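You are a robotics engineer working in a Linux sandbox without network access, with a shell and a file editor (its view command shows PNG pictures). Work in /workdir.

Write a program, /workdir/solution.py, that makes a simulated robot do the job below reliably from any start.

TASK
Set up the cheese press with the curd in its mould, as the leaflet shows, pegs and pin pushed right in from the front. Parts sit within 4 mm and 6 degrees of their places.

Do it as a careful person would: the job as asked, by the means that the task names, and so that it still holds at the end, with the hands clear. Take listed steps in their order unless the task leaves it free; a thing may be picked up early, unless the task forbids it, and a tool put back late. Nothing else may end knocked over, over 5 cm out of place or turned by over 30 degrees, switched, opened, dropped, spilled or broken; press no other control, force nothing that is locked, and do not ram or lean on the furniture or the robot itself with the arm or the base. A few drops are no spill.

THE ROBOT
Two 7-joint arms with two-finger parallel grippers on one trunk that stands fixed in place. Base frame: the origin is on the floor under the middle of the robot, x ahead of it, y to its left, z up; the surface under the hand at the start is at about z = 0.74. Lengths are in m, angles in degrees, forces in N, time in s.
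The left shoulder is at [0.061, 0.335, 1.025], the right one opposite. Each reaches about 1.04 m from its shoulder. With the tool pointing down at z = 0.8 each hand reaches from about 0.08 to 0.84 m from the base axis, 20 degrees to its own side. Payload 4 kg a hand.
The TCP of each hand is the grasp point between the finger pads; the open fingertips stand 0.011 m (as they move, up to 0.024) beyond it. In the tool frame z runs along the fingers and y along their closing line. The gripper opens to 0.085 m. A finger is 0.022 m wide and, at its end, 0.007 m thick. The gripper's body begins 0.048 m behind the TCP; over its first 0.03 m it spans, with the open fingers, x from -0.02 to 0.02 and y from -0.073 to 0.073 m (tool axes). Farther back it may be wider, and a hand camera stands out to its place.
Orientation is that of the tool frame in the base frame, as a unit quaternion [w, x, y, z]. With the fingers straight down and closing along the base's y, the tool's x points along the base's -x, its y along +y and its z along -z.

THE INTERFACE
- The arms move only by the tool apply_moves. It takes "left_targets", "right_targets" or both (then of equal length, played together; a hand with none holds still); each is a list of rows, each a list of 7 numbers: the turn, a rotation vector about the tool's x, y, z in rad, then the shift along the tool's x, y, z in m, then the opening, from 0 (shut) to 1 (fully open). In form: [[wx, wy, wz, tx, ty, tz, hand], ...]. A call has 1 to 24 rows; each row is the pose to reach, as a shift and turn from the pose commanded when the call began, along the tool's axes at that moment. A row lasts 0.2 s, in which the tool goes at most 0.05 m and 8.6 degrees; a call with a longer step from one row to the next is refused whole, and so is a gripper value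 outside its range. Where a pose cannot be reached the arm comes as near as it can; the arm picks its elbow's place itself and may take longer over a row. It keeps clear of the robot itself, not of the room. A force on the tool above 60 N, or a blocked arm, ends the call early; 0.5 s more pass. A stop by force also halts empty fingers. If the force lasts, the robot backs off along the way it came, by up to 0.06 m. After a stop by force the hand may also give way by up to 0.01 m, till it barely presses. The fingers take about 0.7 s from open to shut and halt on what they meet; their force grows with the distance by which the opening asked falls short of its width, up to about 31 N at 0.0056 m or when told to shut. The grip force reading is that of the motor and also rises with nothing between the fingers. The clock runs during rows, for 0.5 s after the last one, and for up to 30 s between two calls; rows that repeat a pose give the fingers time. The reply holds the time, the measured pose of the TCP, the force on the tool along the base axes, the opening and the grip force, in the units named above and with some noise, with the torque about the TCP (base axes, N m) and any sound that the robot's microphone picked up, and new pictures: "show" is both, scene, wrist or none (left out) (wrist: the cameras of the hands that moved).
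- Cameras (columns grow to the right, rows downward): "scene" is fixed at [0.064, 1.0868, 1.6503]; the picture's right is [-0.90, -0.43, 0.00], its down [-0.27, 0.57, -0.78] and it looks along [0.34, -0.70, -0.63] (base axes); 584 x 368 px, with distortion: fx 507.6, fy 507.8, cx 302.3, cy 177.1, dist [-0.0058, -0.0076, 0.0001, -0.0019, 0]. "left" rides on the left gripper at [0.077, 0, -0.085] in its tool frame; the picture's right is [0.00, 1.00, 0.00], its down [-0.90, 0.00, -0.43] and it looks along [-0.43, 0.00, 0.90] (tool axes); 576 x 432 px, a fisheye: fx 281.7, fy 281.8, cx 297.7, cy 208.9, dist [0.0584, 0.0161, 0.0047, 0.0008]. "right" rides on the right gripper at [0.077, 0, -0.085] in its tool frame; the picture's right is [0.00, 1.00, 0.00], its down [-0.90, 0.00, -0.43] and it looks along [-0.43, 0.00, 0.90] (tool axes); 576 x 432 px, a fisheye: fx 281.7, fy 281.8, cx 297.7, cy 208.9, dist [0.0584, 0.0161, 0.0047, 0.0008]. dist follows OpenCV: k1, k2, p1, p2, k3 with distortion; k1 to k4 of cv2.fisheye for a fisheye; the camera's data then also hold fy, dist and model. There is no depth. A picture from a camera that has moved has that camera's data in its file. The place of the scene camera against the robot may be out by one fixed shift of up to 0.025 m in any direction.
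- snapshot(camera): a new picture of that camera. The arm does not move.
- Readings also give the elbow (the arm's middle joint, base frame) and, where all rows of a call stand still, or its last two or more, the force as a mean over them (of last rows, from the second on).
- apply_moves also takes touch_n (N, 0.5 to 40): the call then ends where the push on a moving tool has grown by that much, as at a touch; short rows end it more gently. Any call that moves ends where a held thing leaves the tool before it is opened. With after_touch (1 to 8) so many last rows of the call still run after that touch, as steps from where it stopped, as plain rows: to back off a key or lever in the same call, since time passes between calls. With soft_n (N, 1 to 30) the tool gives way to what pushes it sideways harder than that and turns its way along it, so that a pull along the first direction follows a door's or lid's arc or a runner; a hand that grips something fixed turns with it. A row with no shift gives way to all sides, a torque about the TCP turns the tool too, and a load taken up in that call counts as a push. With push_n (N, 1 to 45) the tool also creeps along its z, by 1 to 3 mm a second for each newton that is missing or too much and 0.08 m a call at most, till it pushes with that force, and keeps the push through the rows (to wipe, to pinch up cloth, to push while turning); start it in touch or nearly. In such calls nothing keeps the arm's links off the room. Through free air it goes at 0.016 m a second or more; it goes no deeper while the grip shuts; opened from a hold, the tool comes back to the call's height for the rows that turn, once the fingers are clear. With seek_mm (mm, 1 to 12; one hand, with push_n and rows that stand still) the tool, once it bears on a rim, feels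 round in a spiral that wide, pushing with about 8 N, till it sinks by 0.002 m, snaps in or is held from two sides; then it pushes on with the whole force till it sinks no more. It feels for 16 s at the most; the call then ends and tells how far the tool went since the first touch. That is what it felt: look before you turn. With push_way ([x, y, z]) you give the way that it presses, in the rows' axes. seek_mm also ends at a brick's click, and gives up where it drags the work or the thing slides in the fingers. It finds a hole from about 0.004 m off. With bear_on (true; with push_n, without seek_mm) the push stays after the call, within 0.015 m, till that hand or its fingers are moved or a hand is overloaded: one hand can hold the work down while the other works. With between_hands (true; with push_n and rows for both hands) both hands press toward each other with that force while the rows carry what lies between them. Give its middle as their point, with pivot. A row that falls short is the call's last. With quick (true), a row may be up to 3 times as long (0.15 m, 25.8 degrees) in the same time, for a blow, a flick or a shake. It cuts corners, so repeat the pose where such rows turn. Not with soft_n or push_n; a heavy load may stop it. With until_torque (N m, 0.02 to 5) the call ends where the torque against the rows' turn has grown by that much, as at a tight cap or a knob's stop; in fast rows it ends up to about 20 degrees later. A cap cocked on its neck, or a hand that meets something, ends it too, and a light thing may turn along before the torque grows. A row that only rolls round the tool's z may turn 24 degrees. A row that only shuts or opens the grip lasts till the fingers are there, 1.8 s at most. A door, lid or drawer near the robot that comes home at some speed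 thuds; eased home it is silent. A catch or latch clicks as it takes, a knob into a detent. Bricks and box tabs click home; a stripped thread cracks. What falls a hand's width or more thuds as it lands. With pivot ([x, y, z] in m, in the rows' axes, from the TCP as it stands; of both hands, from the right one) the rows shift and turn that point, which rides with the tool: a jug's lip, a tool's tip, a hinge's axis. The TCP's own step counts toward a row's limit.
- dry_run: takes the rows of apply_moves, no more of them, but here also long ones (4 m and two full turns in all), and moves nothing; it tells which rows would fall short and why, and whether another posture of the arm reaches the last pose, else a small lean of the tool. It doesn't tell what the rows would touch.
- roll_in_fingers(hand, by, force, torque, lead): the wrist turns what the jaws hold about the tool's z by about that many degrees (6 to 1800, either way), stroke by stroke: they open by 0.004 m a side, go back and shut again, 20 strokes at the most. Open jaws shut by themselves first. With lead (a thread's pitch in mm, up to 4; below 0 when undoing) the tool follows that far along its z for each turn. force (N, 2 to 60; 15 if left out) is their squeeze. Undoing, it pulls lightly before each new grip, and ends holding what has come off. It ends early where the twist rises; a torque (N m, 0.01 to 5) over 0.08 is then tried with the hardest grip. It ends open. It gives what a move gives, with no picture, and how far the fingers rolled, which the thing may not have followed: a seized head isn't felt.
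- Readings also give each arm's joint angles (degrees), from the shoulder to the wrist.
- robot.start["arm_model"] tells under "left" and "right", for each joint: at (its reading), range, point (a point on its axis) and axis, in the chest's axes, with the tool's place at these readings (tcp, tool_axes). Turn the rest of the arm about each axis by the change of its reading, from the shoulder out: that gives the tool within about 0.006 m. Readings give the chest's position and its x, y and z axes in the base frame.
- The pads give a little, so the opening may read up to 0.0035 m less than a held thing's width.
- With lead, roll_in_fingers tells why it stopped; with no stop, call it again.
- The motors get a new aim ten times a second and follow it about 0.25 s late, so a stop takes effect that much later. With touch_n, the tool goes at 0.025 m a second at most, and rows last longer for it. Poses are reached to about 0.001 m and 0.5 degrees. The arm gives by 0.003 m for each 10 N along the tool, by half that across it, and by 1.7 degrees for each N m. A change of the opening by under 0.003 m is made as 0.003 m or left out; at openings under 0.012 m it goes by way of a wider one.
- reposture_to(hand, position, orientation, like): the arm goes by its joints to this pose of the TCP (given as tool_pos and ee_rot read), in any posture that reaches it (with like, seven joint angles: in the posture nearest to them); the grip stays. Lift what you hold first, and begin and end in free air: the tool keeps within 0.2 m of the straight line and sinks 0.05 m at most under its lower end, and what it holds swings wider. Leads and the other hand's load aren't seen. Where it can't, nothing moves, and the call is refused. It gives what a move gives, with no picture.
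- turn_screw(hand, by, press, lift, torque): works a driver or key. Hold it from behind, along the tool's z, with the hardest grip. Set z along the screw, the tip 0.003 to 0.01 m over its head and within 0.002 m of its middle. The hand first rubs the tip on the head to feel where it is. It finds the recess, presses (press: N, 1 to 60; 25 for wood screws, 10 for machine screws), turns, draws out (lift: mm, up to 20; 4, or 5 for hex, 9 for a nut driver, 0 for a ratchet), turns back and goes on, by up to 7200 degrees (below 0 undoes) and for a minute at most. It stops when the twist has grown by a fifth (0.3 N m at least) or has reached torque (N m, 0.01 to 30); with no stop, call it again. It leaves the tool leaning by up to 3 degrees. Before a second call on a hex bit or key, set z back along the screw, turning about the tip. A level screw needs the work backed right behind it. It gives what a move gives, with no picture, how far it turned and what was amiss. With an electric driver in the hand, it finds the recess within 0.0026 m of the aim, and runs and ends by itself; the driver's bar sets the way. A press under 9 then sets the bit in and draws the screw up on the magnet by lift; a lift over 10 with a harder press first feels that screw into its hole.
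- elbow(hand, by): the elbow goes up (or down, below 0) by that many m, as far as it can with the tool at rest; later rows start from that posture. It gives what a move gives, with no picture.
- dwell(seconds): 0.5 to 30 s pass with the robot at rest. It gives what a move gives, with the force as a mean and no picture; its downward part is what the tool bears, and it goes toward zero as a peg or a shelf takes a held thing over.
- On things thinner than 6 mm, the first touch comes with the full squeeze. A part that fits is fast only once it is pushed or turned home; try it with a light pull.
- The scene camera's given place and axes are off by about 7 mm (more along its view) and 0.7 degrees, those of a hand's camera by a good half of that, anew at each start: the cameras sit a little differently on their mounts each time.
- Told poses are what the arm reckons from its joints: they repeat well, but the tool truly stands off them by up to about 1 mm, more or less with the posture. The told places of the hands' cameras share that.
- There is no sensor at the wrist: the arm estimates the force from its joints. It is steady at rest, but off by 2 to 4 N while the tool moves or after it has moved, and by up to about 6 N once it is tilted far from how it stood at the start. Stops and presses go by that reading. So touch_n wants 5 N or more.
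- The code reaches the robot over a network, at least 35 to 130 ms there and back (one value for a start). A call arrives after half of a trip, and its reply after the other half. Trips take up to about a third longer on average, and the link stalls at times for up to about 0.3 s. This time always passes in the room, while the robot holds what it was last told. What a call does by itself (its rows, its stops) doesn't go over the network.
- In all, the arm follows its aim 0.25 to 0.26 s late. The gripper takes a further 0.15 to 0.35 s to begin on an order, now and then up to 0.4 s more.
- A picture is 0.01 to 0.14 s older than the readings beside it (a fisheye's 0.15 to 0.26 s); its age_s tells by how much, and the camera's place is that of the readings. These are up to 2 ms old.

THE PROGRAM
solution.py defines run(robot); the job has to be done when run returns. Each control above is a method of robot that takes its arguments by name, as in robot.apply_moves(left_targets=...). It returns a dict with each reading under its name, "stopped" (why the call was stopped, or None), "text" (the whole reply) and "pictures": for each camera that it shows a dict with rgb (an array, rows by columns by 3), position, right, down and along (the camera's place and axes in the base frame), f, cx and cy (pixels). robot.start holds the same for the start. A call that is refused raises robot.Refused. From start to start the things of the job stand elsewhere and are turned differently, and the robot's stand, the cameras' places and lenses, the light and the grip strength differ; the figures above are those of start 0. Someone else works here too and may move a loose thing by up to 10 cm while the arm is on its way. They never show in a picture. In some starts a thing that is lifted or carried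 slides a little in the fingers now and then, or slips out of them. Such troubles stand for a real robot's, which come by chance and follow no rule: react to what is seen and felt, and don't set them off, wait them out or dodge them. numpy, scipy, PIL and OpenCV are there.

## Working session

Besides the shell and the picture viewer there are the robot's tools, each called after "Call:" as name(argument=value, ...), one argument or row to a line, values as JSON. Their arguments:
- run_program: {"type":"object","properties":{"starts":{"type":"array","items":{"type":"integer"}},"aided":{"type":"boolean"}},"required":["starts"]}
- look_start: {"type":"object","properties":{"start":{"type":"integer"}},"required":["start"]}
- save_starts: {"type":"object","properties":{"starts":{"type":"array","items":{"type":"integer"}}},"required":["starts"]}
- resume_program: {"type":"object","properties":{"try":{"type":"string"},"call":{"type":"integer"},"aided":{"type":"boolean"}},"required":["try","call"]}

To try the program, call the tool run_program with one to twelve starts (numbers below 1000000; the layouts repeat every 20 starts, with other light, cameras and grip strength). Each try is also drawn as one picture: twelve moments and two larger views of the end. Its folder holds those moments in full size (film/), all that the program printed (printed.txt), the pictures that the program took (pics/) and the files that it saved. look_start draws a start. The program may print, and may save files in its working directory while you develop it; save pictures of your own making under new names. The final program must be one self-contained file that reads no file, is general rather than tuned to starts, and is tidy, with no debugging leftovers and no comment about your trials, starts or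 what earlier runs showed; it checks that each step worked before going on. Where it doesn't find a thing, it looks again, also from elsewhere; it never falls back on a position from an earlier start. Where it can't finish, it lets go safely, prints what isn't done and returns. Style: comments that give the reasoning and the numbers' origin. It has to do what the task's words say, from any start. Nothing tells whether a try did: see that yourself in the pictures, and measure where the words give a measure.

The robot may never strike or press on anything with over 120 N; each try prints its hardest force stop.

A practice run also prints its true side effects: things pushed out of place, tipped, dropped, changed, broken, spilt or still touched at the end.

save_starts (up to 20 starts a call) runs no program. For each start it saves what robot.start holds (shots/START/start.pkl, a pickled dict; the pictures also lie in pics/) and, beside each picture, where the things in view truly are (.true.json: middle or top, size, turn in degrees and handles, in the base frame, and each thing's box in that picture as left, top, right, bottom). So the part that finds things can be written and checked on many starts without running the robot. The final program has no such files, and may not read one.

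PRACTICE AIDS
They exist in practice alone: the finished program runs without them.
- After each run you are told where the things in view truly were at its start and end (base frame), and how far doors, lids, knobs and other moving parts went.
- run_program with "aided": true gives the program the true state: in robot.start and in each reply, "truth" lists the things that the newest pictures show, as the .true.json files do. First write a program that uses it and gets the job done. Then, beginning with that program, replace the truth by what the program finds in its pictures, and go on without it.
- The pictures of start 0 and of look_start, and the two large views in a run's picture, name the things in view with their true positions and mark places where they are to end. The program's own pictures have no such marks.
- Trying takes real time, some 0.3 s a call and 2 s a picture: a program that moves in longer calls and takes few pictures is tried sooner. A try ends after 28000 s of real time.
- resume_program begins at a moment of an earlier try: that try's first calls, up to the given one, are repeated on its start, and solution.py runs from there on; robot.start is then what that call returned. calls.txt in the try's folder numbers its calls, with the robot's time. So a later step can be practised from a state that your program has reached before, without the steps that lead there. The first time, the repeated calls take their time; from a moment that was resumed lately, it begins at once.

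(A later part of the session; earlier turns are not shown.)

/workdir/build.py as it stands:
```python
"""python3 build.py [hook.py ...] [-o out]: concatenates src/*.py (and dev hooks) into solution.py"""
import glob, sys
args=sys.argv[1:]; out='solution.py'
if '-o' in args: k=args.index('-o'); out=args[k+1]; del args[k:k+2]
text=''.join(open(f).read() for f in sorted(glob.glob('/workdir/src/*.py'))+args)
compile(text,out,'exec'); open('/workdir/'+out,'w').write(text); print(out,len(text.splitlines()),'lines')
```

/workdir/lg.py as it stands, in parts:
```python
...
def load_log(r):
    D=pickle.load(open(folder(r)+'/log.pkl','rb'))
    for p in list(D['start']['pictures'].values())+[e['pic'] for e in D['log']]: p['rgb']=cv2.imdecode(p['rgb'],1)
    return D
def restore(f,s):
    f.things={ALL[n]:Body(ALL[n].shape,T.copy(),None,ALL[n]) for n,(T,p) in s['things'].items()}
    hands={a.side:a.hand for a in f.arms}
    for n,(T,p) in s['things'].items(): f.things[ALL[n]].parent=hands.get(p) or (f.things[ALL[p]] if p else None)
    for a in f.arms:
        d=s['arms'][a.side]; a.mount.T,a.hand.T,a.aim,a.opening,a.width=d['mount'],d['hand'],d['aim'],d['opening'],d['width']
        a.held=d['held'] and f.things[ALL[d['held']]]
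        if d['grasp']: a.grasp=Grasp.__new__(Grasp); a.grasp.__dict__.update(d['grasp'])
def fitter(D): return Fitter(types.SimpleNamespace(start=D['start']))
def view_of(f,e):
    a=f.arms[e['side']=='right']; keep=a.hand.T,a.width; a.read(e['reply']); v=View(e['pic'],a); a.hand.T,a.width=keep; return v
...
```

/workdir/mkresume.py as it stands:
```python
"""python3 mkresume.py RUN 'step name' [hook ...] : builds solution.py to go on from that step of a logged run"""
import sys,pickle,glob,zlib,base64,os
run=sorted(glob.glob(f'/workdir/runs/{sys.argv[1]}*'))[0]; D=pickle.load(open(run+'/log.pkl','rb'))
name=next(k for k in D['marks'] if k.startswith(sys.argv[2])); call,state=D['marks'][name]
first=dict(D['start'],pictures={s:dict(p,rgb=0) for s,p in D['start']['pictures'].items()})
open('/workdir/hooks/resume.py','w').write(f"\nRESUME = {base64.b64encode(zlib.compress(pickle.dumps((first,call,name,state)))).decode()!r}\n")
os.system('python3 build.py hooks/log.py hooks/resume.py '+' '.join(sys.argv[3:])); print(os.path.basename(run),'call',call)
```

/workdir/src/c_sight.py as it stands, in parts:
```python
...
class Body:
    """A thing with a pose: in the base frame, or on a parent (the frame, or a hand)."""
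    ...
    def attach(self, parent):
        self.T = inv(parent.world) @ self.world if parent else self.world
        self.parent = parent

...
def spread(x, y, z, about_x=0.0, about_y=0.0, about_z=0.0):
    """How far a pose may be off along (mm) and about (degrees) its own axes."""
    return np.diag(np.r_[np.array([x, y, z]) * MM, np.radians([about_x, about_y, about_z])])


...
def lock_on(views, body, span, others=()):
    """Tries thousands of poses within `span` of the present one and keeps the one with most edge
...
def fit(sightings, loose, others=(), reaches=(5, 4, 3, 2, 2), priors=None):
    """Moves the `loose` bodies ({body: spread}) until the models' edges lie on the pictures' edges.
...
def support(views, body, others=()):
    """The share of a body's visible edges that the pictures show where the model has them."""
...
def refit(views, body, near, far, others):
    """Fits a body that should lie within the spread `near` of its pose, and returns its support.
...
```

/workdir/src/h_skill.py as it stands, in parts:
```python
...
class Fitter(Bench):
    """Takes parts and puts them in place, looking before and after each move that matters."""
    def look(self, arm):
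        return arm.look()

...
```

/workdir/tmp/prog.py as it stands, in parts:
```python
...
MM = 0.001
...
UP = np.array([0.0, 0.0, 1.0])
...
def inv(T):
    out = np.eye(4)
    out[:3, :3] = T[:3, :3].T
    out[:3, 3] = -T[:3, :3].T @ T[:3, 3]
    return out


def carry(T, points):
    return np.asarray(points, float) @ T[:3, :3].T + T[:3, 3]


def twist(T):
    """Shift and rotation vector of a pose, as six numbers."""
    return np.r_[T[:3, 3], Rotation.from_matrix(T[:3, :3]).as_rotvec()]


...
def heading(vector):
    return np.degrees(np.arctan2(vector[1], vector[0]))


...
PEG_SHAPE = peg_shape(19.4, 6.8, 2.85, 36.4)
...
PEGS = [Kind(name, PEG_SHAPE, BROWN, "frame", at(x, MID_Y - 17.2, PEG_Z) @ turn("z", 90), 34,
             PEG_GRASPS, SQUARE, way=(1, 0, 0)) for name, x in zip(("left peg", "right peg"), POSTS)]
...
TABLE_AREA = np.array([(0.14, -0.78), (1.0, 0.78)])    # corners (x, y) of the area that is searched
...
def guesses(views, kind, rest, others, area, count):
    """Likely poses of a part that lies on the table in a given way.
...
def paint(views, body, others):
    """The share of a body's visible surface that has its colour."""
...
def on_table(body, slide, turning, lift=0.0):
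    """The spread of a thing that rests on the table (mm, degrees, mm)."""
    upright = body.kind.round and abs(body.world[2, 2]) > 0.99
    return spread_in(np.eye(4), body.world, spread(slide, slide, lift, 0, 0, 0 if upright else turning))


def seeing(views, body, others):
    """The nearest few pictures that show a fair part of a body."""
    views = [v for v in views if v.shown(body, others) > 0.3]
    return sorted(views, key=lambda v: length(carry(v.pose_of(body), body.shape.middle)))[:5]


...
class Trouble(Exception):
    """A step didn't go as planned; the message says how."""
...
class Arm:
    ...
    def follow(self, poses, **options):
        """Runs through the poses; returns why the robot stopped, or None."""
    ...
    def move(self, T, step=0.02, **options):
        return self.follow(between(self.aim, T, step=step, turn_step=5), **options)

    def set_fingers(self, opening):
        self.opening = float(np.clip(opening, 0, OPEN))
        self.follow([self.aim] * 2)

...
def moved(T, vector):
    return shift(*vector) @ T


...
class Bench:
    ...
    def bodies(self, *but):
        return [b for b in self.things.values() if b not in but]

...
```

Call:
resume_program(
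  try="011_start0",
  call=53,
)

```text
start 0: the program ran to its end; ended at 315 s after 121 calls; force stops 0; side effects: kaas follower is still touched; picture: runs/012_start0/film.png
truly, at the start (base frame, m): cheese press frame middle [0.475, 0.019, 0.858], turned -89.0 degrees; whey cup middle [0.323, 0.235, 0.755], turned 8.0 degrees; drip pan middle [0.35, 0.38, 0.748], turned -86.0 degrees; cheese mould middle [0.621, 0.49, 0.765], turned -99.0 degrees; mould liner middle [0.58, 0.265, 0.769], turned 130.0 degrees; curd round middle [0.461, 0.533, 0.757], turned -132.0 degrees; mould follower middle [0.557, -0.198, 0.757], turned -173.0 degrees; guide bar middle [0.361, -0.341, 0.748], turned 98.0 degrees; locking peg middle [0.424, -0.178, 0.747], turned -97.0 degrees; locking peg middle [0.456, -0.222, 0.747], turned -68.0 degrees; plunger middle [0.577, -0.267, 0.781], turned -113.0 degrees; press lever middle [0.32, -0.039, 0.772], turned -96.0 degrees; pivot pin middle [0.51, -0.332, 0.747], turned -120.0 degrees; large press weight middle [0.595, -0.353, 0.748], turned 118.0 degrees; small press weight middle [0.658, -0.125, 0.747], turned -50.0 degrees; curd saucer middle [0.47, 0.305, 0.744], turned -90.0 degrees
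truly, at the end (base frame, m): cheese press frame middle [0.473, 0.036, 0.858], turned -82.0 degrees; whey cup middle [0.408, 0.083, 0.775], turned 17.0 degrees; drip pan middle [0.483, 0.093, 0.802], turned -82.0 degrees; cheese mould middle [0.498, 0.095, 0.823], turned -47.0 degrees; mould liner middle [0.498, 0.095, 0.831], turned 138.0 degrees; curd round middle [0.46, 0.533, 0.757], turned -132.0 degrees; mould follower middle [0.505, 0.076, 0.877], turned -171.0 degrees; guide bar middle [0.361, -0.341, 0.748], turned 98.0 degrees; locking peg middle [0.424, -0.178, 0.747], turned -97.0 degrees; locking peg middle [0.456, -0.222, 0.747], turned -68.0 degrees; plunger middle [0.577, -0.267, 0.781], turned -113.0 degrees; press lever middle [0.32, -0.039, 0.772], turned -96.0 degrees; pivot pin middle [0.51, -0.332, 0.747], turned -120.0 degrees; large press weight middle [0.595, -0.353, 0.748], turned 118.0 degrees; small press weight middle [0.658, -0.125, 0.747], turned -50.0 degrees; curd saucer middle [0.47, 0.305, 0.744], turned -90.0 degrees
[drip pan call 53 80s]
drip pan: left 1 3.1
  held [-0.  -0.   0.3  0.1  0.   0. ] 0.56
  held [-0.1  0.   0.2  0.1  0.2 -0. ] 0.59
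  held [-0.   0.   0.1  0.   0.1 -0. ] 0.6
  drip pan: short 0.0 None [-1.3  3.1  3.1]
  held [ 0.1 -0.  -0.1 -0.1 -0.1  0.1] 0.56
  off its seat by [-0.1 -0.4  0.6 -0.4 -0.1 -0.1] 0.6
[mould call 80 131s]
mould: left 0 0.9
  held [ 0.2 -0.  -0.1  0.   0.1  0. ] 0.69
  held [ 0.  -0.  -0.  -0.   0.1  0. ] 0.71
  mould: short 1.1 touch [-2.   3.3  1.6]
  held [ 0.   0.  -0.  -0.   0.1  0. ] 0.66
  off its seat by [-0.  -0.4  0.8 -0.3 -0.2 -0. ] 0.68
[liner call 103 176s]
liner: left 0 1.2
  held [-0.1  0.  -0.   0.   0.1  0. ] 0.7
  held [ 0.  -0.  -0.  -0.   0.1  0. ] 0.67
  liner: short -0.1 None [-1.5  2.8  2.5]
  held [ 0. -0. -0. -0.  0.  0.] 0.64
  off its seat by [ 0.1  0.2 -0.3 -0.1 -0.2 -0. ] 0.71
[curd call 125 221s]
curd: left 0 1.6
  held [ 0.2  0.   0.   0.  -0.1 -0. ] 0.12
  held [ 17.9  -0.    9.   -0.  -14.   -0. ] 0.33
  held [  8.3  -0.1   7.4  -0.  -12.   -0. ] 0.51
  held [-19.3   0.   -4.1  -0.   13.9  -0. ] 0.35
  curd: short -6.4 None [-1.5  1.6  0.3]
  held [-0.  0. -0.  0. -0.  0.] 0.11
  off its seat by [-0.3 -0.3  0.  -0.1  0.   0. ] 0.19
[follower call 151 264s]
follower: right 0 1.6
  held [ 0.  -0.1 -0.  -0.   0.1 -0. ] 0.61
  held [ 0.1 -0.   0.   0.  -0.   0. ] 0.57
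  held [ 0.1 -0.  -0.   0.  -0.1  0. ] 0.58
  follower: short 21.6 touch [ 0.2  0.6 -1.7]
  held [-0.   0.  -0.   0.1 -0.   0. ] 0.59
Traceback (most recent call last):
  File "solution.py", line 1475, in _fit
    return _fit_part(self, kind, *a)
  File "solution.py", line 1374, in fit_part
    self.insert(arm, place)
    ~~~~~~~~~~~^^^^^^^^^^^^
  File "solution.py", line 1295, in insert
    raise Trouble(f"the {body.kind.name} stuck {short / MM:.0f} mm short of its place")
<run_path>.Trouble: the follower stuck 22 mm short of its place
<run_path>.Trouble: the follower stuck 22 mm short of its place
[end call 174 310s]
```

```bash
cd /workdir && python3 lg.py 012; awk '$1>=126 && $1<=175' runs/012_start0/trace.txt | sed 's/_afollow<//' | cut -c1-190 | grep -v "look<_look"; python3 lg.py 012 22 23 24 25 26 28 29 30 35
```

```text
drip pan: 0l@60:take 1l@63:take 2l@66:take 3l@68:take 4l@72:line_up 5l@74:line_up 6l@77:insert 7l@80:let_go 
mould: 8l@85:take 9l@88:take 10l@91:take 11l@93:take 12l@97:line_up 13l@100:insert 14l@103:let_go 
liner: 15l@107:take 16l@110:take 17l@113:take 18l@115:take 19l@118:line_up 20l@122:insert 21l@125:let_go 
curd: 22l@129:take 23l@132:take 24l@135:take 25l@137:take 26l@141:line_up 27l@143:line_up 28l@145:line_up 29l@148:insert 30l@151:let_go 
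follower: 31r@157:take 32r@160:take 33r@163:take 34r@165:take 35r@169:line_up 36r@171:line_up 37r@174:insert 
126 t=235 l set_fingers<take<fit_part 2 [0. 0. 0.]  pos [504.6  74.8 918.6] F [-1.4, 2.5, -0.5] w 69.1 g 0.0  
128 t=240 l travel<take<fit_part 22 [-349.7 -299.4   93.4]  pos [459.6 532.2 823.5] F [-1.1, 2.9, 0.0] w 69.1 g 0.0  
130 t=242 l move<take<fit_part 1 [-0.3 -1.1 -1.4]  pos [460.1 533.7 825.1] F [-1.0, 2.4, 0.3] w 69.1 g 0.0  
131 t=245 l move<take<fit_part 12 [ 0.  0. 45.] {'touch_n': 7.0} pos [459.4 533.2 780.1] F [0.1, 1.7, 0.5] w 69.1 g 0.1  
133 t=247 l move<take<fit_part 1 [ 0.  -0.3  0. ]  pos [459.6 533.  780.3] F [-0.3, 1.9, 0.2] w 69.1 g 0.1  
134 t=249 l set_fingers<grip<take 2 [0. 0. 0.]  pos [459.9 533.5 780.4] F [-0.7, 1.1, -0.5] w 51.6 g 0.6  
136 t=252 l move<take<fit_part 6 [ -0.1   0.1 -45. ]  pos [460.  533.8 825.9] F [-0.7, 2.4, -1.1] w 51.1 g 0.1  
139 t=258 l travel<bring<fit_part 22 [ 288.5  238.6 -232.9]  pos [ 495.2  161.4 1058. ] F [-1.5, 2.3, -0.1] w 51.1 g 0.1  
140 t=261 l travel<bring<fit_part 9 [ 65.5  55.9 150.2]  pos [503.5  75.2 907.5] F [-1.3, 2.5, 0.5] w 51.1 g 0.1  
142 t=263 l move<line_up<bring 3 [-18.4  -0.5  -4.4]  pos [491.9  86.5 913.9] F [3.0, -1.9, -1.0] w 51.1 g 0.2  
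144 t=266 l move<line_up<bring 3 [-14.2  -0.9  -5.2]  pos [486.3  97.  921.3] F [8.6, -4.3, 6.7] w 51.6 g 0.9  
146 t=269 l move<line_up<bring 3 [11.7  3.1 12. ]  pos [490.1  86.7 909.2] F [-0.4, 2.3, -1.1] w 51.1 g 0.1  
147 t=272 l move<insert<fit_part 14 [-5.5  0.  25.9] {'touch_n': 7.0} pos [489.9  85.6 882.5] F [-1.5, 1.6, 0.3] w 51.1 g 0.1  
149 t=275 l set_fingers<let_go<fit_part 2 [0. 0. 0.]  pos [489.9  85.5 882.5] F [-1.4, 1.6, 0.3] w 62.4 g 0.1  
150 t=276 l move<let_go<fit_part 4 [  5.8   0.5 -25.9]  pos [489.7  85.6 909. ] F [-1.4, 0.9, -0.3] w 62.4 g 0.0  
153 t=283 l travel<park<take 21 [-332.3 -226.6 -297.3]  pos [ 357.7  518.8 1120.6] F [-1.5, 1.4, 0.6] w 62.4 g 0.0  
154 t=284 r set_fingers<take<fit_part 2 [0. 0. 0.]  pos [ 356.  -520.1 1118.9] F [-1.3, 0.7, -2.3] w 42.5 g 0.2  
156 t=288 r travel<take<fit_part 16 [ 196.6 -321.6  289.2]  pos [ 554.6 -198.5  830.9] F [-0.5, -0.3, -2.3] w 42.5 g 0.1  
158 t=290 r move<take<fit_part 1 [ 1.8 -1.6 -0.4]  pos [ 556.6 -198.7  830.6] F [-0.7, -0.2, -2.5] w 42.5 g 0.0  
159 t=293 r move<take<fit_part 12 [ 0.  0. 45.] {'touch_n': 7.0} pos [ 556.6 -198.6  786. ] F [0.1, 0.8, -1.9] w 42.5 g 0.0  
161 t=295 r move<take<fit_part 1 [-0.2 -0.4  0. ]  pos [ 556.5 -197.5  786.3] F [0.2, 0.8, -1.6] w 42.5 g 0.1  
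162 t=297 r set_fingers<grip<take 2 [0. 0. 0.]  pos [ 557.  -197.6  786.3] F [0.4, 0.3, -1.4] w 26.9 g 24.5  
164 t=300 r move<take<fit_part 6 [  0.1   0.4 -45. ]  pos [ 557.1 -197.6  831.5] F [-1.3, 0.4, -2.5] w 26.9 g 24.5  
167 t=306 r travel<bring<fit_part 22 [-182.9 -210.1 -114.1]  pos [503.3  76.3 944.7] F [-0.8, -0.1, -2.2] w 26.9 g 25.0  
168 t=307 r travel<bring<fit_part 1 [-0.3 -0.  30. ]  pos [503.6  76.4 914.7] F [0.4, 0.0, -2.4] w 26.9 g 24.6  
170 t=309 r move<line_up<bring 1 [-0.  -0.4  1.8]  pos [504.   76.1 912.5] F [0.0, 0.0, -3.6] w 26.9 g 24.9  
172 t=312 r move<line_up<bring 1 [0.3 0.4 0.2]  pos [504.   76.6 912.8] F [0.3, 0.4, -3.8] w 26.9 g 25.0  
173 t=314 r move<insert<fit_part 15 [-0.1 -0.  29.5] {'touch_n': 7.0} pos [504.4  75.7 906.1] F [0.2, 0.6, -1.7] w 26.9 g 24.4 stopped in row 7 (right hand): the force on the tool changed by
```

View /workdir/tmp/a.png

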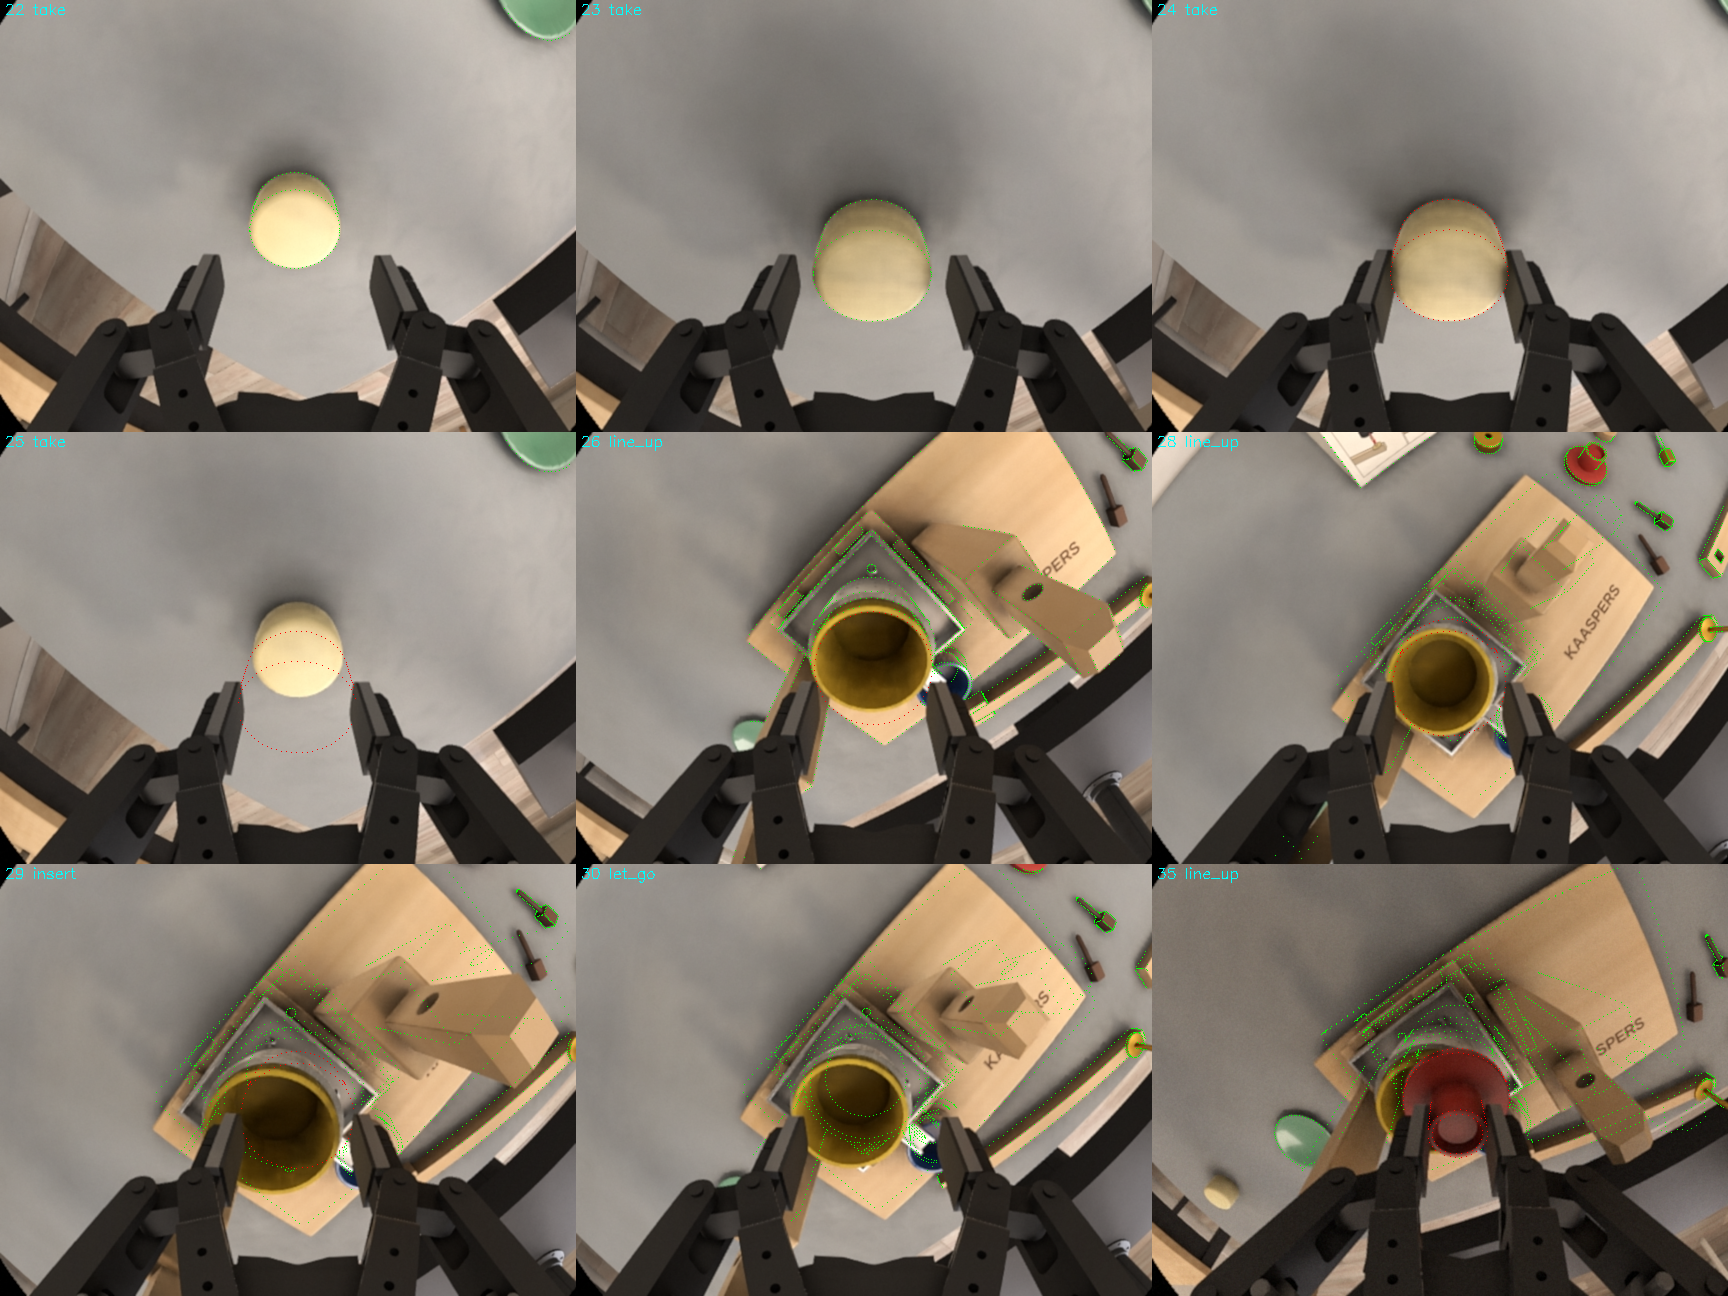

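```bash
cd /workdir && cat > tmp/t11.py <<'EOF'
from lg import *
D=load_log('011'); f=fitter(D); restore(f,D['log'][8]['before']); views=f.first_views+[view_of(f,e) for e in D['log'][:8]]
for k,b in f.things.items(): 
    o=f.bodies(b); s=seeing(views,b,o); print(k.name,carry(b.T,b.shape.middle),round(support(s,b,o),2),round(paint(s,b,o),2))
o=f.bodies(f.things[PEGS[0]],*[f.things[k] for k in PEGS[1:] if k in f.things])
for T in guesses(views,PEGS[0],PEGS[0].rests[0],o,TABLE_AREA,6):
    body=Body(PEG_SHAPE,T,None,PEGS[0]); seen=seeing(views,body,o); size=body.shape.radius/MM
    lock_on(seen, body, on_table(body, 7 + size / 12, min(25, 1200 / size)), o)
    fit([(v, body) for v in seen], {body: on_table(body, 3, 3, .5)}, o, (4, 3, 2, 2))
    print(carry(T,body.shape.middle),heading(T[:3,0]),carry(body.T,body.shape.middle),heading(body.T[:3,0]),support(seen,body,o),paint(seen,body,o))
EOF
export OMP_NUM_THREADS=1 OPENBLAS_NUM_THREADS=1; PYTHONPATH=$PYTHONPATH:/workdir python3 tmp/t11.py
cat > hooks/curd.py <<'EOF'

def _grip(self, arm, body, grasp, in_part):
    for o in (51.5, 51, 50.5, 50, 49.5, 49, 48):
        arm.set_fingers(o); a = arm.width, arm.reply[arm.side + '_grasp_force']
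        arm.follow([arm.aim] * 5)
        print(o, a, arm.width, arm.reply[arm.side + '_grasp_force'])
        if arm.reply[arm.side + '_grasp_force'] > 12: break
        arm.set_fingers(58)
    self.look(arm)
    arm.set_fingers(70)
    arm.move(moved(arm.aim, UP * 0.04))
    self.look(arm)
    raise Trouble('done')
Fitter.grip = _grip
EOF
python3 mkresume.py 012 curd hooks/curd.py
```

```text
frame [0.4741 0.0181 0.8581] 0.72 0.9
leaflet [ 0.7763 -0.1861  0.8725] 0.69 0.46
lever [ 0.3194 -0.0394  0.772 ] 0.75 0.64
guide bar [ 0.3602 -0.3413  0.7479] 0.83 0.63
liner [0.5798 0.2648 0.7687] 0.78 0.79
whey cup [0.3224 0.2347 0.7554] 0.67 0.85
follower [ 0.5566 -0.1984  0.7567] 0.72 0.82
curd [0.4598 0.533  0.7559] 0.84 0.74
saucer [0.4686 0.3048 0.7441] 0.67 0.87
mould [0.6206 0.4897 0.7649] 0.67 0.45
large weight [ 0.5948 -0.3537  0.7476] 0.83 0.83
drip pan [0.3494 0.3795 0.7476] 0.64 0.6
plunger [ 0.5763 -0.2677  0.7812] 0.74 0.76
small weight [ 0.6571 -0.125   0.7464] 0.78 0.61
pivot pin [ 0.509  -0.3325  0.7466] 0.71 0.39
left peg [ 0.4551 -0.2229  0.7467] 0.81 0.75
right peg [ 0.4551 -0.2228  0.7467] 0.81 0.75
[ 0.456  -0.222   0.7468] 20.0 [ 0.4551 -0.2229  0.7467] 22.210487536164987 0.8288208452944654 0.7587814857521333
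[ 0.424  -0.178   0.7468] -10.000000000000002 [ 0.4229 -0.1784  0.7464] -7.7426166567423955 0.8089263102548246 0.7280962431857516
[ 0.472  -0.774   0.7468] -10.000000000000002 [ 0.4718 -0.7652  0.7468] 6.704010432497529 0.06251796759027996 0.9375830384844167
[0.59   0.772  0.7468] 10.0 [0.5885 0.7786 0.7468] 1.352933591896827 0.09286110511785671 0.9590585128799158
[ 0.564  -0.774   0.7468] -170.0 [ 0.5729 -0.7641  0.7468] -156.17242039303986 0.10214605623526014 0.7729249084458768
[ 0.586  -0.774   0.7468] 0.0 [ 0.585  -0.7666  0.7468] 2.735743470664321 0.1081177496019793 0.8337691466589481
solution.py 1516 lines
012_start0 call 125
```

Call:
resume_program(
  try="012_start0",
  call=125,
)

```text
start 0: the program ran to its end; ended at 283 s after 33 calls; force stops 0; side effects: none; picture: runs/013_start0/film.png
truly, at the start (base frame, m): cheese press frame middle [0.475, 0.019, 0.858], turned -89.0 degrees; whey cup middle [0.323, 0.235, 0.755], turned 8.0 degrees; drip pan middle [0.35, 0.38, 0.748], turned -86.0 degrees; cheese mould middle [0.621, 0.49, 0.765], turned -99.0 degrees; mould liner middle [0.58, 0.265, 0.769], turned 130.0 degrees; curd round middle [0.461, 0.533, 0.757], turned -132.0 degrees; mould follower middle [0.557, -0.198, 0.757], turned -173.0 degrees; guide bar middle [0.361, -0.341, 0.748], turned 98.0 degrees; locking peg middle [0.424, -0.178, 0.747], turned -97.0 degrees; locking peg middle [0.456, -0.222, 0.747], turned -68.0 degrees; plunger middle [0.577, -0.267, 0.781], turned -113.0 degrees; press lever middle [0.32, -0.039, 0.772], turned -96.0 degrees; pivot pin middle [0.51, -0.332, 0.747], turned -120.0 degrees; large press weight middle [0.595, -0.353, 0.748], turned 118.0 degrees; small press weight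 middle [0.658, -0.125, 0.747], turned -50.0 degrees; curd saucer middle [0.47, 0.305, 0.744], turned -90.0 degrees
truly, at the end (base frame, m): cheese press frame middle [0.475, 0.019, 0.858], turned -89.0 degrees; whey cup middle [0.415, 0.072, 0.775], turned 10.0 degrees; drip pan middle [0.491, 0.074, 0.802], turned -89.0 degrees; cheese mould middle [0.506, 0.074, 0.823], turned -55.0 degrees; mould liner middle [0.506, 0.074, 0.831], turned 131.0 degrees; curd round middle [0.46, 0.533, 0.757], turned -131.0 degrees; mould follower middle [0.557, -0.198, 0.757], turned -173.0 degrees; guide bar middle [0.361, -0.341, 0.748], turned 98.0 degrees; locking peg middle [0.424, -0.178, 0.747], turned -97.0 degrees; locking peg middle [0.456, -0.222, 0.747], turned -68.0 degrees; plunger middle [0.577, -0.267, 0.781], turned -113.0 degrees; press lever middle [0.32, -0.039, 0.772], turned -96.0 degrees; pivot pin middle [0.51, -0.332, 0.747], turned -120.0 degrees; large press weight middle [0.595, -0.353, 0.748], turned 118.0 degrees; small press weight middle [0.658, -0.125, 0.747], turned -50.0 degrees; curd saucer middle [0.47, 0.305, 0.744], turned -90.0 degrees
[curd call 125 120s]
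curd: left 0 1.6
51.5 (51.6, 0.4) 51.6 0.4
51 (51.6, 0.1) 52.1 0.3
50.5 (50.9, 0.7) 50.9 0.3
50 (49.9, 0.6) 49.9 0.9
49.5 (48.699999999999996, 1.4) 48.699999999999996 0.8
49 (49.2, 1.9) 49.2 1.0
48 (48.699999999999996, 0.8) 48.5 1.1
Traceback (most recent call last):
  File "solution.py", line 1372, in fit_part
    self.take(arm, body, grasp)
    ~~~~~~~~~^^^^^^^^^^^^^^^^^^
  File "solution.py", line 1235, in take
    self.grip(arm, body, grasp, in_part)
    ~~~~~~~~~^^^^^^^^^^^^^^^^^^^^^^^^^^^
  File "solution.py", line 1515, in _grip
    raise Trouble('done')
<run_path>.Trouble: done
<run_path>.Trouble: done
[end call 158 169s]
```

```bash
cd /workdir && python3 lg.py 013 1 2 3 -s 3 -c 190,170,400,360 -r; sed -i 's/for o in (51.5, 51, 50.5, 50, 49.5, 49, 48)/for o in (47, 45.5, 44, 42.5, 41, 39.5, 38)/; s/> 12: break/> 4.5: break/' hooks/curd.py; python3 mkresume.py 012 curd hooks/curd.py
```

```text
solution.py 1516 lines
012_start0 call 125
```

View /workdir/tmp/a.png

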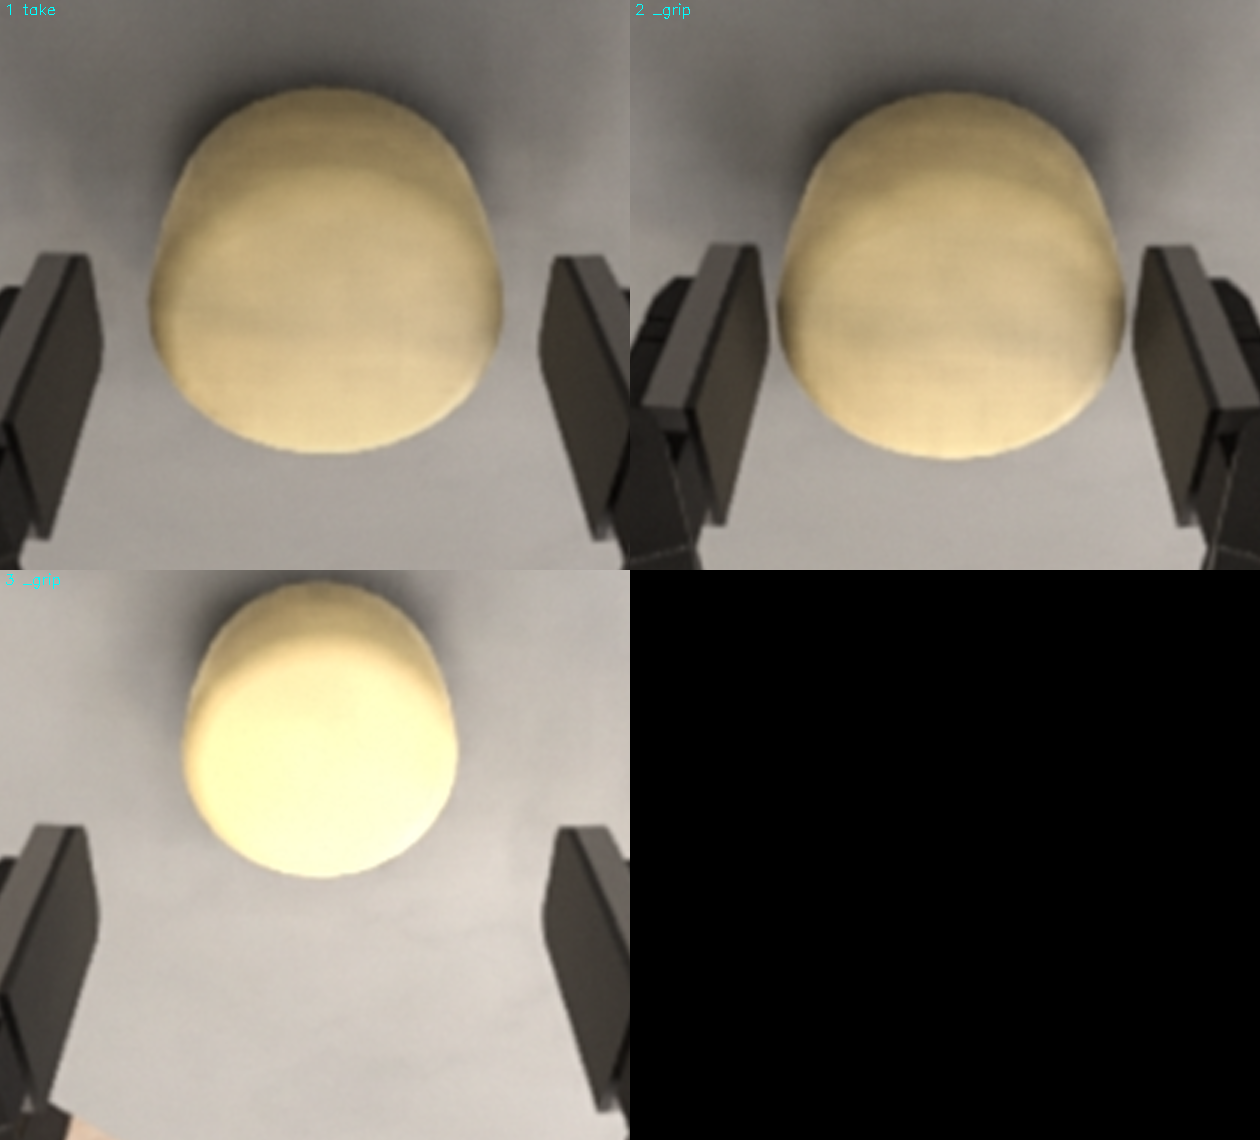

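Call:
resume_program(
  try="012_start0",
  call=125,
)

```text
start 0: the program ran to its end; ended at 274 s after 26 calls; force stops 0; side effects: kaas curd broken; picture: runs/014_start0/film.png
truly, at the start (base frame, m): cheese press frame middle [0.475, 0.019, 0.858], turned -89.0 degrees; whey cup middle [0.323, 0.235, 0.755], turned 8.0 degrees; drip pan middle [0.35, 0.38, 0.748], turned -86.0 degrees; cheese mould middle [0.621, 0.49, 0.765], turned -99.0 degrees; mould liner middle [0.58, 0.265, 0.769], turned 130.0 degrees; curd round middle [0.461, 0.533, 0.757], turned -132.0 degrees; mould follower middle [0.557, -0.198, 0.757], turned -173.0 degrees; guide bar middle [0.361, -0.341, 0.748], turned 98.0 degrees; locking peg middle [0.424, -0.178, 0.747], turned -97.0 degrees; locking peg middle [0.456, -0.222, 0.747], turned -68.0 degrees; plunger middle [0.577, -0.267, 0.781], turned -113.0 degrees; press lever middle [0.32, -0.039, 0.772], turned -96.0 degrees; pivot pin middle [0.51, -0.332, 0.747], turned -120.0 degrees; large press weight middle [0.595, -0.353, 0.748], turned 118.0 degrees; small press weight middle [0.658, -0.125, 0.747], turned -50.0 degrees; curd saucer middle [0.47, 0.305, 0.744], turned -90.0 degrees
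truly, at the end (base frame, m): cheese press frame middle [0.475, 0.019, 0.858], turned -89.0 degrees; whey cup middle [0.415, 0.072, 0.775], turned 10.0 degrees; drip pan middle [0.491, 0.074, 0.802], turned -89.0 degrees; cheese mould middle [0.506, 0.074, 0.823], turned -55.0 degrees; mould liner middle [0.506, 0.074, 0.831], turned 131.0 degrees; curd round middle [0.46, 0.532, 0.757], turned -129.0 degrees; mould follower middle [0.557, -0.198, 0.757], turned -173.0 degrees; guide bar middle [0.361, -0.341, 0.748], turned 98.0 degrees; locking peg middle [0.424, -0.178, 0.747], turned -97.0 degrees; locking peg middle [0.456, -0.222, 0.747], turned -68.0 degrees; plunger middle [0.577, -0.267, 0.781], turned -113.0 degrees; press lever middle [0.32, -0.039, 0.772], turned -96.0 degrees; pivot pin middle [0.51, -0.332, 0.747], turned -120.0 degrees; large press weight middle [0.595, -0.353, 0.748], turned 118.0 degrees; small press weight middle [0.658, -0.125, 0.747], turned -50.0 degrees; curd saucer middle [0.47, 0.305, 0.744], turned -90.0 degrees
[curd call 125 2s]
curd: left 0 1.6
47 (45.1, 3.5) 45.6 2.9
45.5 (46.3, 2.8) 46.3 3.1
44 (44.9, 1.4) 44.9 1.5
42.5 (41.300000000000004, 3.7) 41.5 3.7
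41 (40.099999999999994, 5.1) 40.099999999999994 5.5
Traceback (most recent call last):
  File "solution.py", line 1372, in fit_part
    self.take(arm, body, grasp)
    ~~~~~~~~~^^^^^^^^^^^^^^^^^^
  File "solution.py", line 1235, in take
    self.grip(arm, body, grasp, in_part)
    ~~~~~~~~~^^^^^^^^^^^^^^^^^^^^^^^^^^^
  File "solution.py", line 1515, in _grip
    raise Trouble('done')
<run_path>.Trouble: done
<run_path>.Trouble: done
[end call 151 43s]
```

```bash
cd /workdir && cat > hooks/curd.py <<'EOF'

def _grip(self, arm, body, grasp, in_part):
    T = arm.aim
    for o in (50.5, 49.5, 48.5, 47.5, 46.5):
        arm.set_fingers(o); a = arm.width, arm.reply[arm.side + '_grasp_force']
        body.attach(arm.hand); T0 = body.T
        st = arm.move(moved(T, UP * 0.012), 0.004)
        st2 = arm.follow([moved(T, (0, 0.04 * k, 0.012)) for k in (-1, -2, -1, 0)]) if o < 49 else 0
        arm.follow([arm.aim] * 10)
        v = self.look(arm)
        s = refit([v], body, spread(1, 1, 1), spread(3, 3, 14), [])
        print(o, a, arm.width, arm.reply[arm.side + '_grasp_force'], st, st2, twist(inv(T0) @ body.T)[:3] * 1e3, round(s, 2), arm.force)
        arm.move(T, 0.004)
        arm.set_fingers(60)
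        body.attach(None)
        refit([self.look(arm)], body, spread(1, 1, 1), spread(3, 3, 14), [])
    arm.move(moved(arm.aim, UP * 0.04))
    raise Trouble('done')
Fitter.grip = _grip
EOF
python3 mkresume.py 012 curd hooks/curd.py
```

```text
solution.py 1521 lines
012_start0 call 125
```

Call:
resume_program(
  try="012_start0",
  call=125,
)

```text
start 0: the program ran to its end; ended at 309 s after 47 calls; force stops 0; side effects: kaas curd broken; picture: runs/015_start0/film.png
truly, at the start (base frame, m): cheese press frame middle [0.475, 0.019, 0.858], turned -89.0 degrees; whey cup middle [0.323, 0.235, 0.755], turned 8.0 degrees; drip pan middle [0.35, 0.38, 0.748], turned -86.0 degrees; cheese mould middle [0.621, 0.49, 0.765], turned -99.0 degrees; mould liner middle [0.58, 0.265, 0.769], turned 130.0 degrees; curd round middle [0.461, 0.533, 0.757], turned -132.0 degrees; mould follower middle [0.557, -0.198, 0.757], turned -173.0 degrees; guide bar middle [0.361, -0.341, 0.748], turned 98.0 degrees; locking peg middle [0.424, -0.178, 0.747], turned -97.0 degrees; locking peg middle [0.456, -0.222, 0.747], turned -68.0 degrees; plunger middle [0.577, -0.267, 0.781], turned -113.0 degrees; press lever middle [0.32, -0.039, 0.772], turned -96.0 degrees; pivot pin middle [0.51, -0.332, 0.747], turned -120.0 degrees; large press weight middle [0.595, -0.353, 0.748], turned 118.0 degrees; small press weight middle [0.658, -0.125, 0.747], turned -50.0 degrees; curd saucer middle [0.47, 0.305, 0.744], turned -90.0 degrees
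truly, at the end (base frame, m): cheese press frame middle [0.475, 0.019, 0.858], turned -89.0 degrees; whey cup middle [0.415, 0.072, 0.775], turned 10.0 degrees; drip pan middle [0.491, 0.074, 0.802], turned -89.0 degrees; cheese mould middle [0.506, 0.074, 0.823], turned -55.0 degrees; mould liner middle [0.506, 0.074, 0.831], turned 131.0 degrees; curd round middle [0.455, 0.537, 0.755], turned 108.0 degrees; mould follower middle [0.557, -0.198, 0.757], turned -173.0 degrees; guide bar middle [0.361, -0.341, 0.748], turned 98.0 degrees; locking peg middle [0.424, -0.178, 0.747], turned -97.0 degrees; locking peg middle [0.456, -0.222, 0.747], turned -68.0 degrees; plunger middle [0.577, -0.267, 0.781], turned -113.0 degrees; press lever middle [0.32, -0.039, 0.772], turned -96.0 degrees; pivot pin middle [0.51, -0.332, 0.747], turned -120.0 degrees; large press weight middle [0.595, -0.353, 0.748], turned 118.0 degrees; small press weight middle [0.658, -0.125, 0.747], turned -50.0 degrees; curd saucer middle [0.47, 0.305, 0.744], turned -90.0 degrees
[curd call 125 2s]
curd: left 0 1.6
50.5 (50.9, 0.6) 50.4 0.1 None 0 [ -0.7  -0.2 -12. ] 0.61 [-1.3  2.6 -1.6]
49.5 (48.699999999999996, 1.0) 48.699999999999996 1.0 None 0 [ 0.1  0.3 -0.3] 0.3 [-0.2  2.1 -1.3]
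48.5 (49.2, 0.6) 48.699999999999996 0.1 None None [ -4.5   4.  -12.7] 0.61 [-0.5  2.3  0.6]
47.5 (46.8, 2.5) 46.8 0.3 stopped in row 3 (left hand): the held thing left the tool; the commanded pose is now the measured one None [ -3.7  -0.1 -14.6] 0.65 [-1.9  2.3  1.8]
46.5 (46.8, 0.3) 46.8 0.3 None None [1.1 0.9 1.8] 0.58 [-1.2  1.3  0.7]
Traceback (most recent call last):
  File "solution.py", line 1372, in fit_part
    self.take(arm, body, grasp)
    ~~~~~~~~~^^^^^^^^^^^^^^^^^^
  File "solution.py", line 1235, in take
    self.grip(arm, body, grasp, in_part)
    ~~~~~~~~~^^^^^^^^^^^^^^^^^^^^^^^^^^^
  File "solution.py", line 1520, in _grip
    raise Trouble('done')
<run_path>.Trouble: done
<run_path>.Trouble: done
[end call 172 85s]
```

```bash
cd /workdir && python3 lg.py 015 2 3 4 5 6 7 8 9 10 11 12 -s 2 -c 190,160,410,370 -r;  awk '$1>=133' runs/015_start0/trace.txt | sed 's/_afollow<//' | cut -c1-150 | grep -v "look<_look"
```

```text
133 t=247 l move<take<fit_part 1 [-0.6  0.1  0.1]  pos [459.9 533.  780.3] F [-0.4, 2.1, 0.2] w 69.1 g 0.1  
134 t=248 l set_fingers<_grip<take 2 [0. 0. 0.]  pos [459.9 533.1 780.3] F [-0.7, 2.4, 0.0] w 50.9 g 0.6  
135 t=250 l move<_grip<take 4 [  0.   0. -12.]  pos [460.5 533.2 792.8] F [-1.3, 2.6, -1.5] w 50.4 g 0.1  
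136 t=252 l _grip<take<fit_part 10 [0. 0. 0.]  pos [460.4 533.1 792.3] F [-1.3, 2.5, -1.5] w 50.4 g 0.1  
138 t=255 l move<_grip<take 3 [-0.3  0.  11.8]  pos [460.1 533.7 781. ] F [-0.6, 1.9, 4.9] w 50.9 g 1.5  
139 t=257 l set_fingers<_grip<take 2 [0. 0. 0.]  pos [459.5 533.6 780.4] F [-0.8, 2.3, 0.7] w 60.5 g 0.0  
141 t=260 l set_fingers<_grip<take 2 [0. 0. 0.]  pos [459.6 533.6 780.7] F [-0.8, 2.2, 0.8] w 48.7 g 1.0  
142 t=261 l move<_grip<take 3 [  0.5  -0.2 -12. ]  pos [459.9 532.7 792.2] F [-0.2, 2.1, -1.4] w 48.7 g 0.6  
143 t=263 l _grip<take<fit_part 10 [0. 0. 0.]  pos [459.8 532.7 792. ] F [-0.2, 2.1, -1.3] w 48.7 g 1.0  
145 t=266 l move<_grip<take 3 [-0.3 -0.5 11.5]  pos [460.2 533.4 780.7] F [-0.3, 2.7, 2.0] w 48.7 g 1.0  
146 t=267 l set_fingers<_grip<take 2 [0. 0. 0.]  pos [460.1 533.4 780.7] F [0.0, 2.8, 1.5] w 59.5 g 0.0  
148 t=271 l set_fingers<_grip<take 2 [0. 0. 0.]  pos [460.7 533.6 780.6] F [0.1, 2.3, 1.8] w 49.2 g 0.6 stopped in row 2 (left hand): the held thing l
149 t=272 l move<_grip<take 3 [ -0.3   0.8 -11.9]  pos [460.4 533.5 791.9] F [-0.6, 1.9, -0.4] w 48.7 g 0.0  
150 t=273 l _grip<take<fit_part 4 [0. 0. 0.]  pos [460.4 533.3 792.3] F [-0.8, 2.1, 1.2] w 48.7 g 0.8  
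151 t=276 l _grip<take<fit_part 10 [0. 0. 0.]  pos [460.  533.7 792.3] F [-0.6, 2.3, 0.6] w 48.7 g 0.0  
153 t=279 l move<_grip<take 3 [ 0.3  0.2 11.8]  pos [459.4 533.3 780.4] F [-0.3, 2.0, 0.6] w 52.1 g 2.6  
154 t=280 l set_fingers<_grip<take 2 [0. 0. 0.]  pos [459.5 533.4 780.4] F [-0.6, 1.4, 0.2] w 60.7 g 0.1  
156 t=283 l set_fingers<_grip<take 2 [0. 0. 0.]  pos [459.7 533.3 781.1] F [-0.5, 1.4, 1.2] w 46.8 g 2.5  
157 t=285 l move<_grip<take 3 [  0.5  -0.3 -12. ]  pos [460.8 533.1 792.4] F [-1.7, 2.4, -0.1] w 48.7 g 0.1 stopped in row 3 (left hand): the held thi
158 t=286 l _grip<take<fit_part 4 [-0.7  0.5 -0.1]  pos [460.  533.7 793.4] F [-1.2, 2.4, 2.5] w 46.8 g 0.1  
159 t=289 l _grip<take<fit_part 10 [0. 0. 0.]  pos [459.9 533.6 793.2] F [-1.3, 2.3, 2.4] w 46.3 g 0.7  
161 t=291 l move<_grip<take 4 [ 0.4 -0.2 12.4]  pos [460.2 533.3 785.1] F [-3.2, 0.8, 11.8] w 48.0 g 3.2  
162 t=294 l set_fingers<_grip<take 2 [0. 0. 0.]  pos [460.9 533.9 787.2] F [-0.8, 1.9, 0.6] w 59.5 g 0.0  
164 t=297 l set_fingers<_grip<take 2 [0. 0. 0.]  pos [460.9 533.8 787.4] F [-0.8, 2.3, 1.4] w 46.8 g 0.3  
165 t=298 l move<_grip<take 2 [-0.2  1.1 -5.2]  pos [459.2 532.9 785.2] F [-0.9, 3.2, -1.2] w 47.5 g 2.9  
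166 t=300 l _grip<take<fit_part 4 [0. 0. 0.]  pos [459.7 532.3 785.2] F [-1.5, 1.0, 1.2] w 46.8 g 1.0  
167 t=302 l _grip<take<fit_part 10 [0. 0. 0.]  pos [459.6 532.3 785.1] F [-1.2, 1.3, 0.8] w 46.8 g 1.3  
169 t=305 l move<_grip<take 2 [-0.3 -0.9  4.6]  pos [459.2 533.4 782. ] F [-0.8, 1.1, 4.1] w 47.3 g 1.8  
170 t=306 l set_fingers<_grip<take 2 [0. 0. 0.]  pos [459.3 533.3 780.6] F [-1.0, 2.5, 0.7] w 60.0 g 0.0  
172 t=308 l move<_grip<take 3 [  0.1  -0.  -40. ]  pos [459.6 534.  821. ] F [-0.3, 2.2, -0.2] w 60.0 g 0.1  Traceback (most recent call last):
  File "/workdir/lg.py", line 39, in <module>
    f,a,v=at_look(D,i,when); bs=f.bodies()
          ~~~~~~~^^^^^^^^^^
  File "/workdir/lg.py", line 22, in at_look
    f=fitter(D); e=D['log'][i]; restore(f,e[when]); return f,f.arms[e['side']=='right'],view_of(f,e)
                   ~~~~~~~~^^^
IndexError: list index out of range
```

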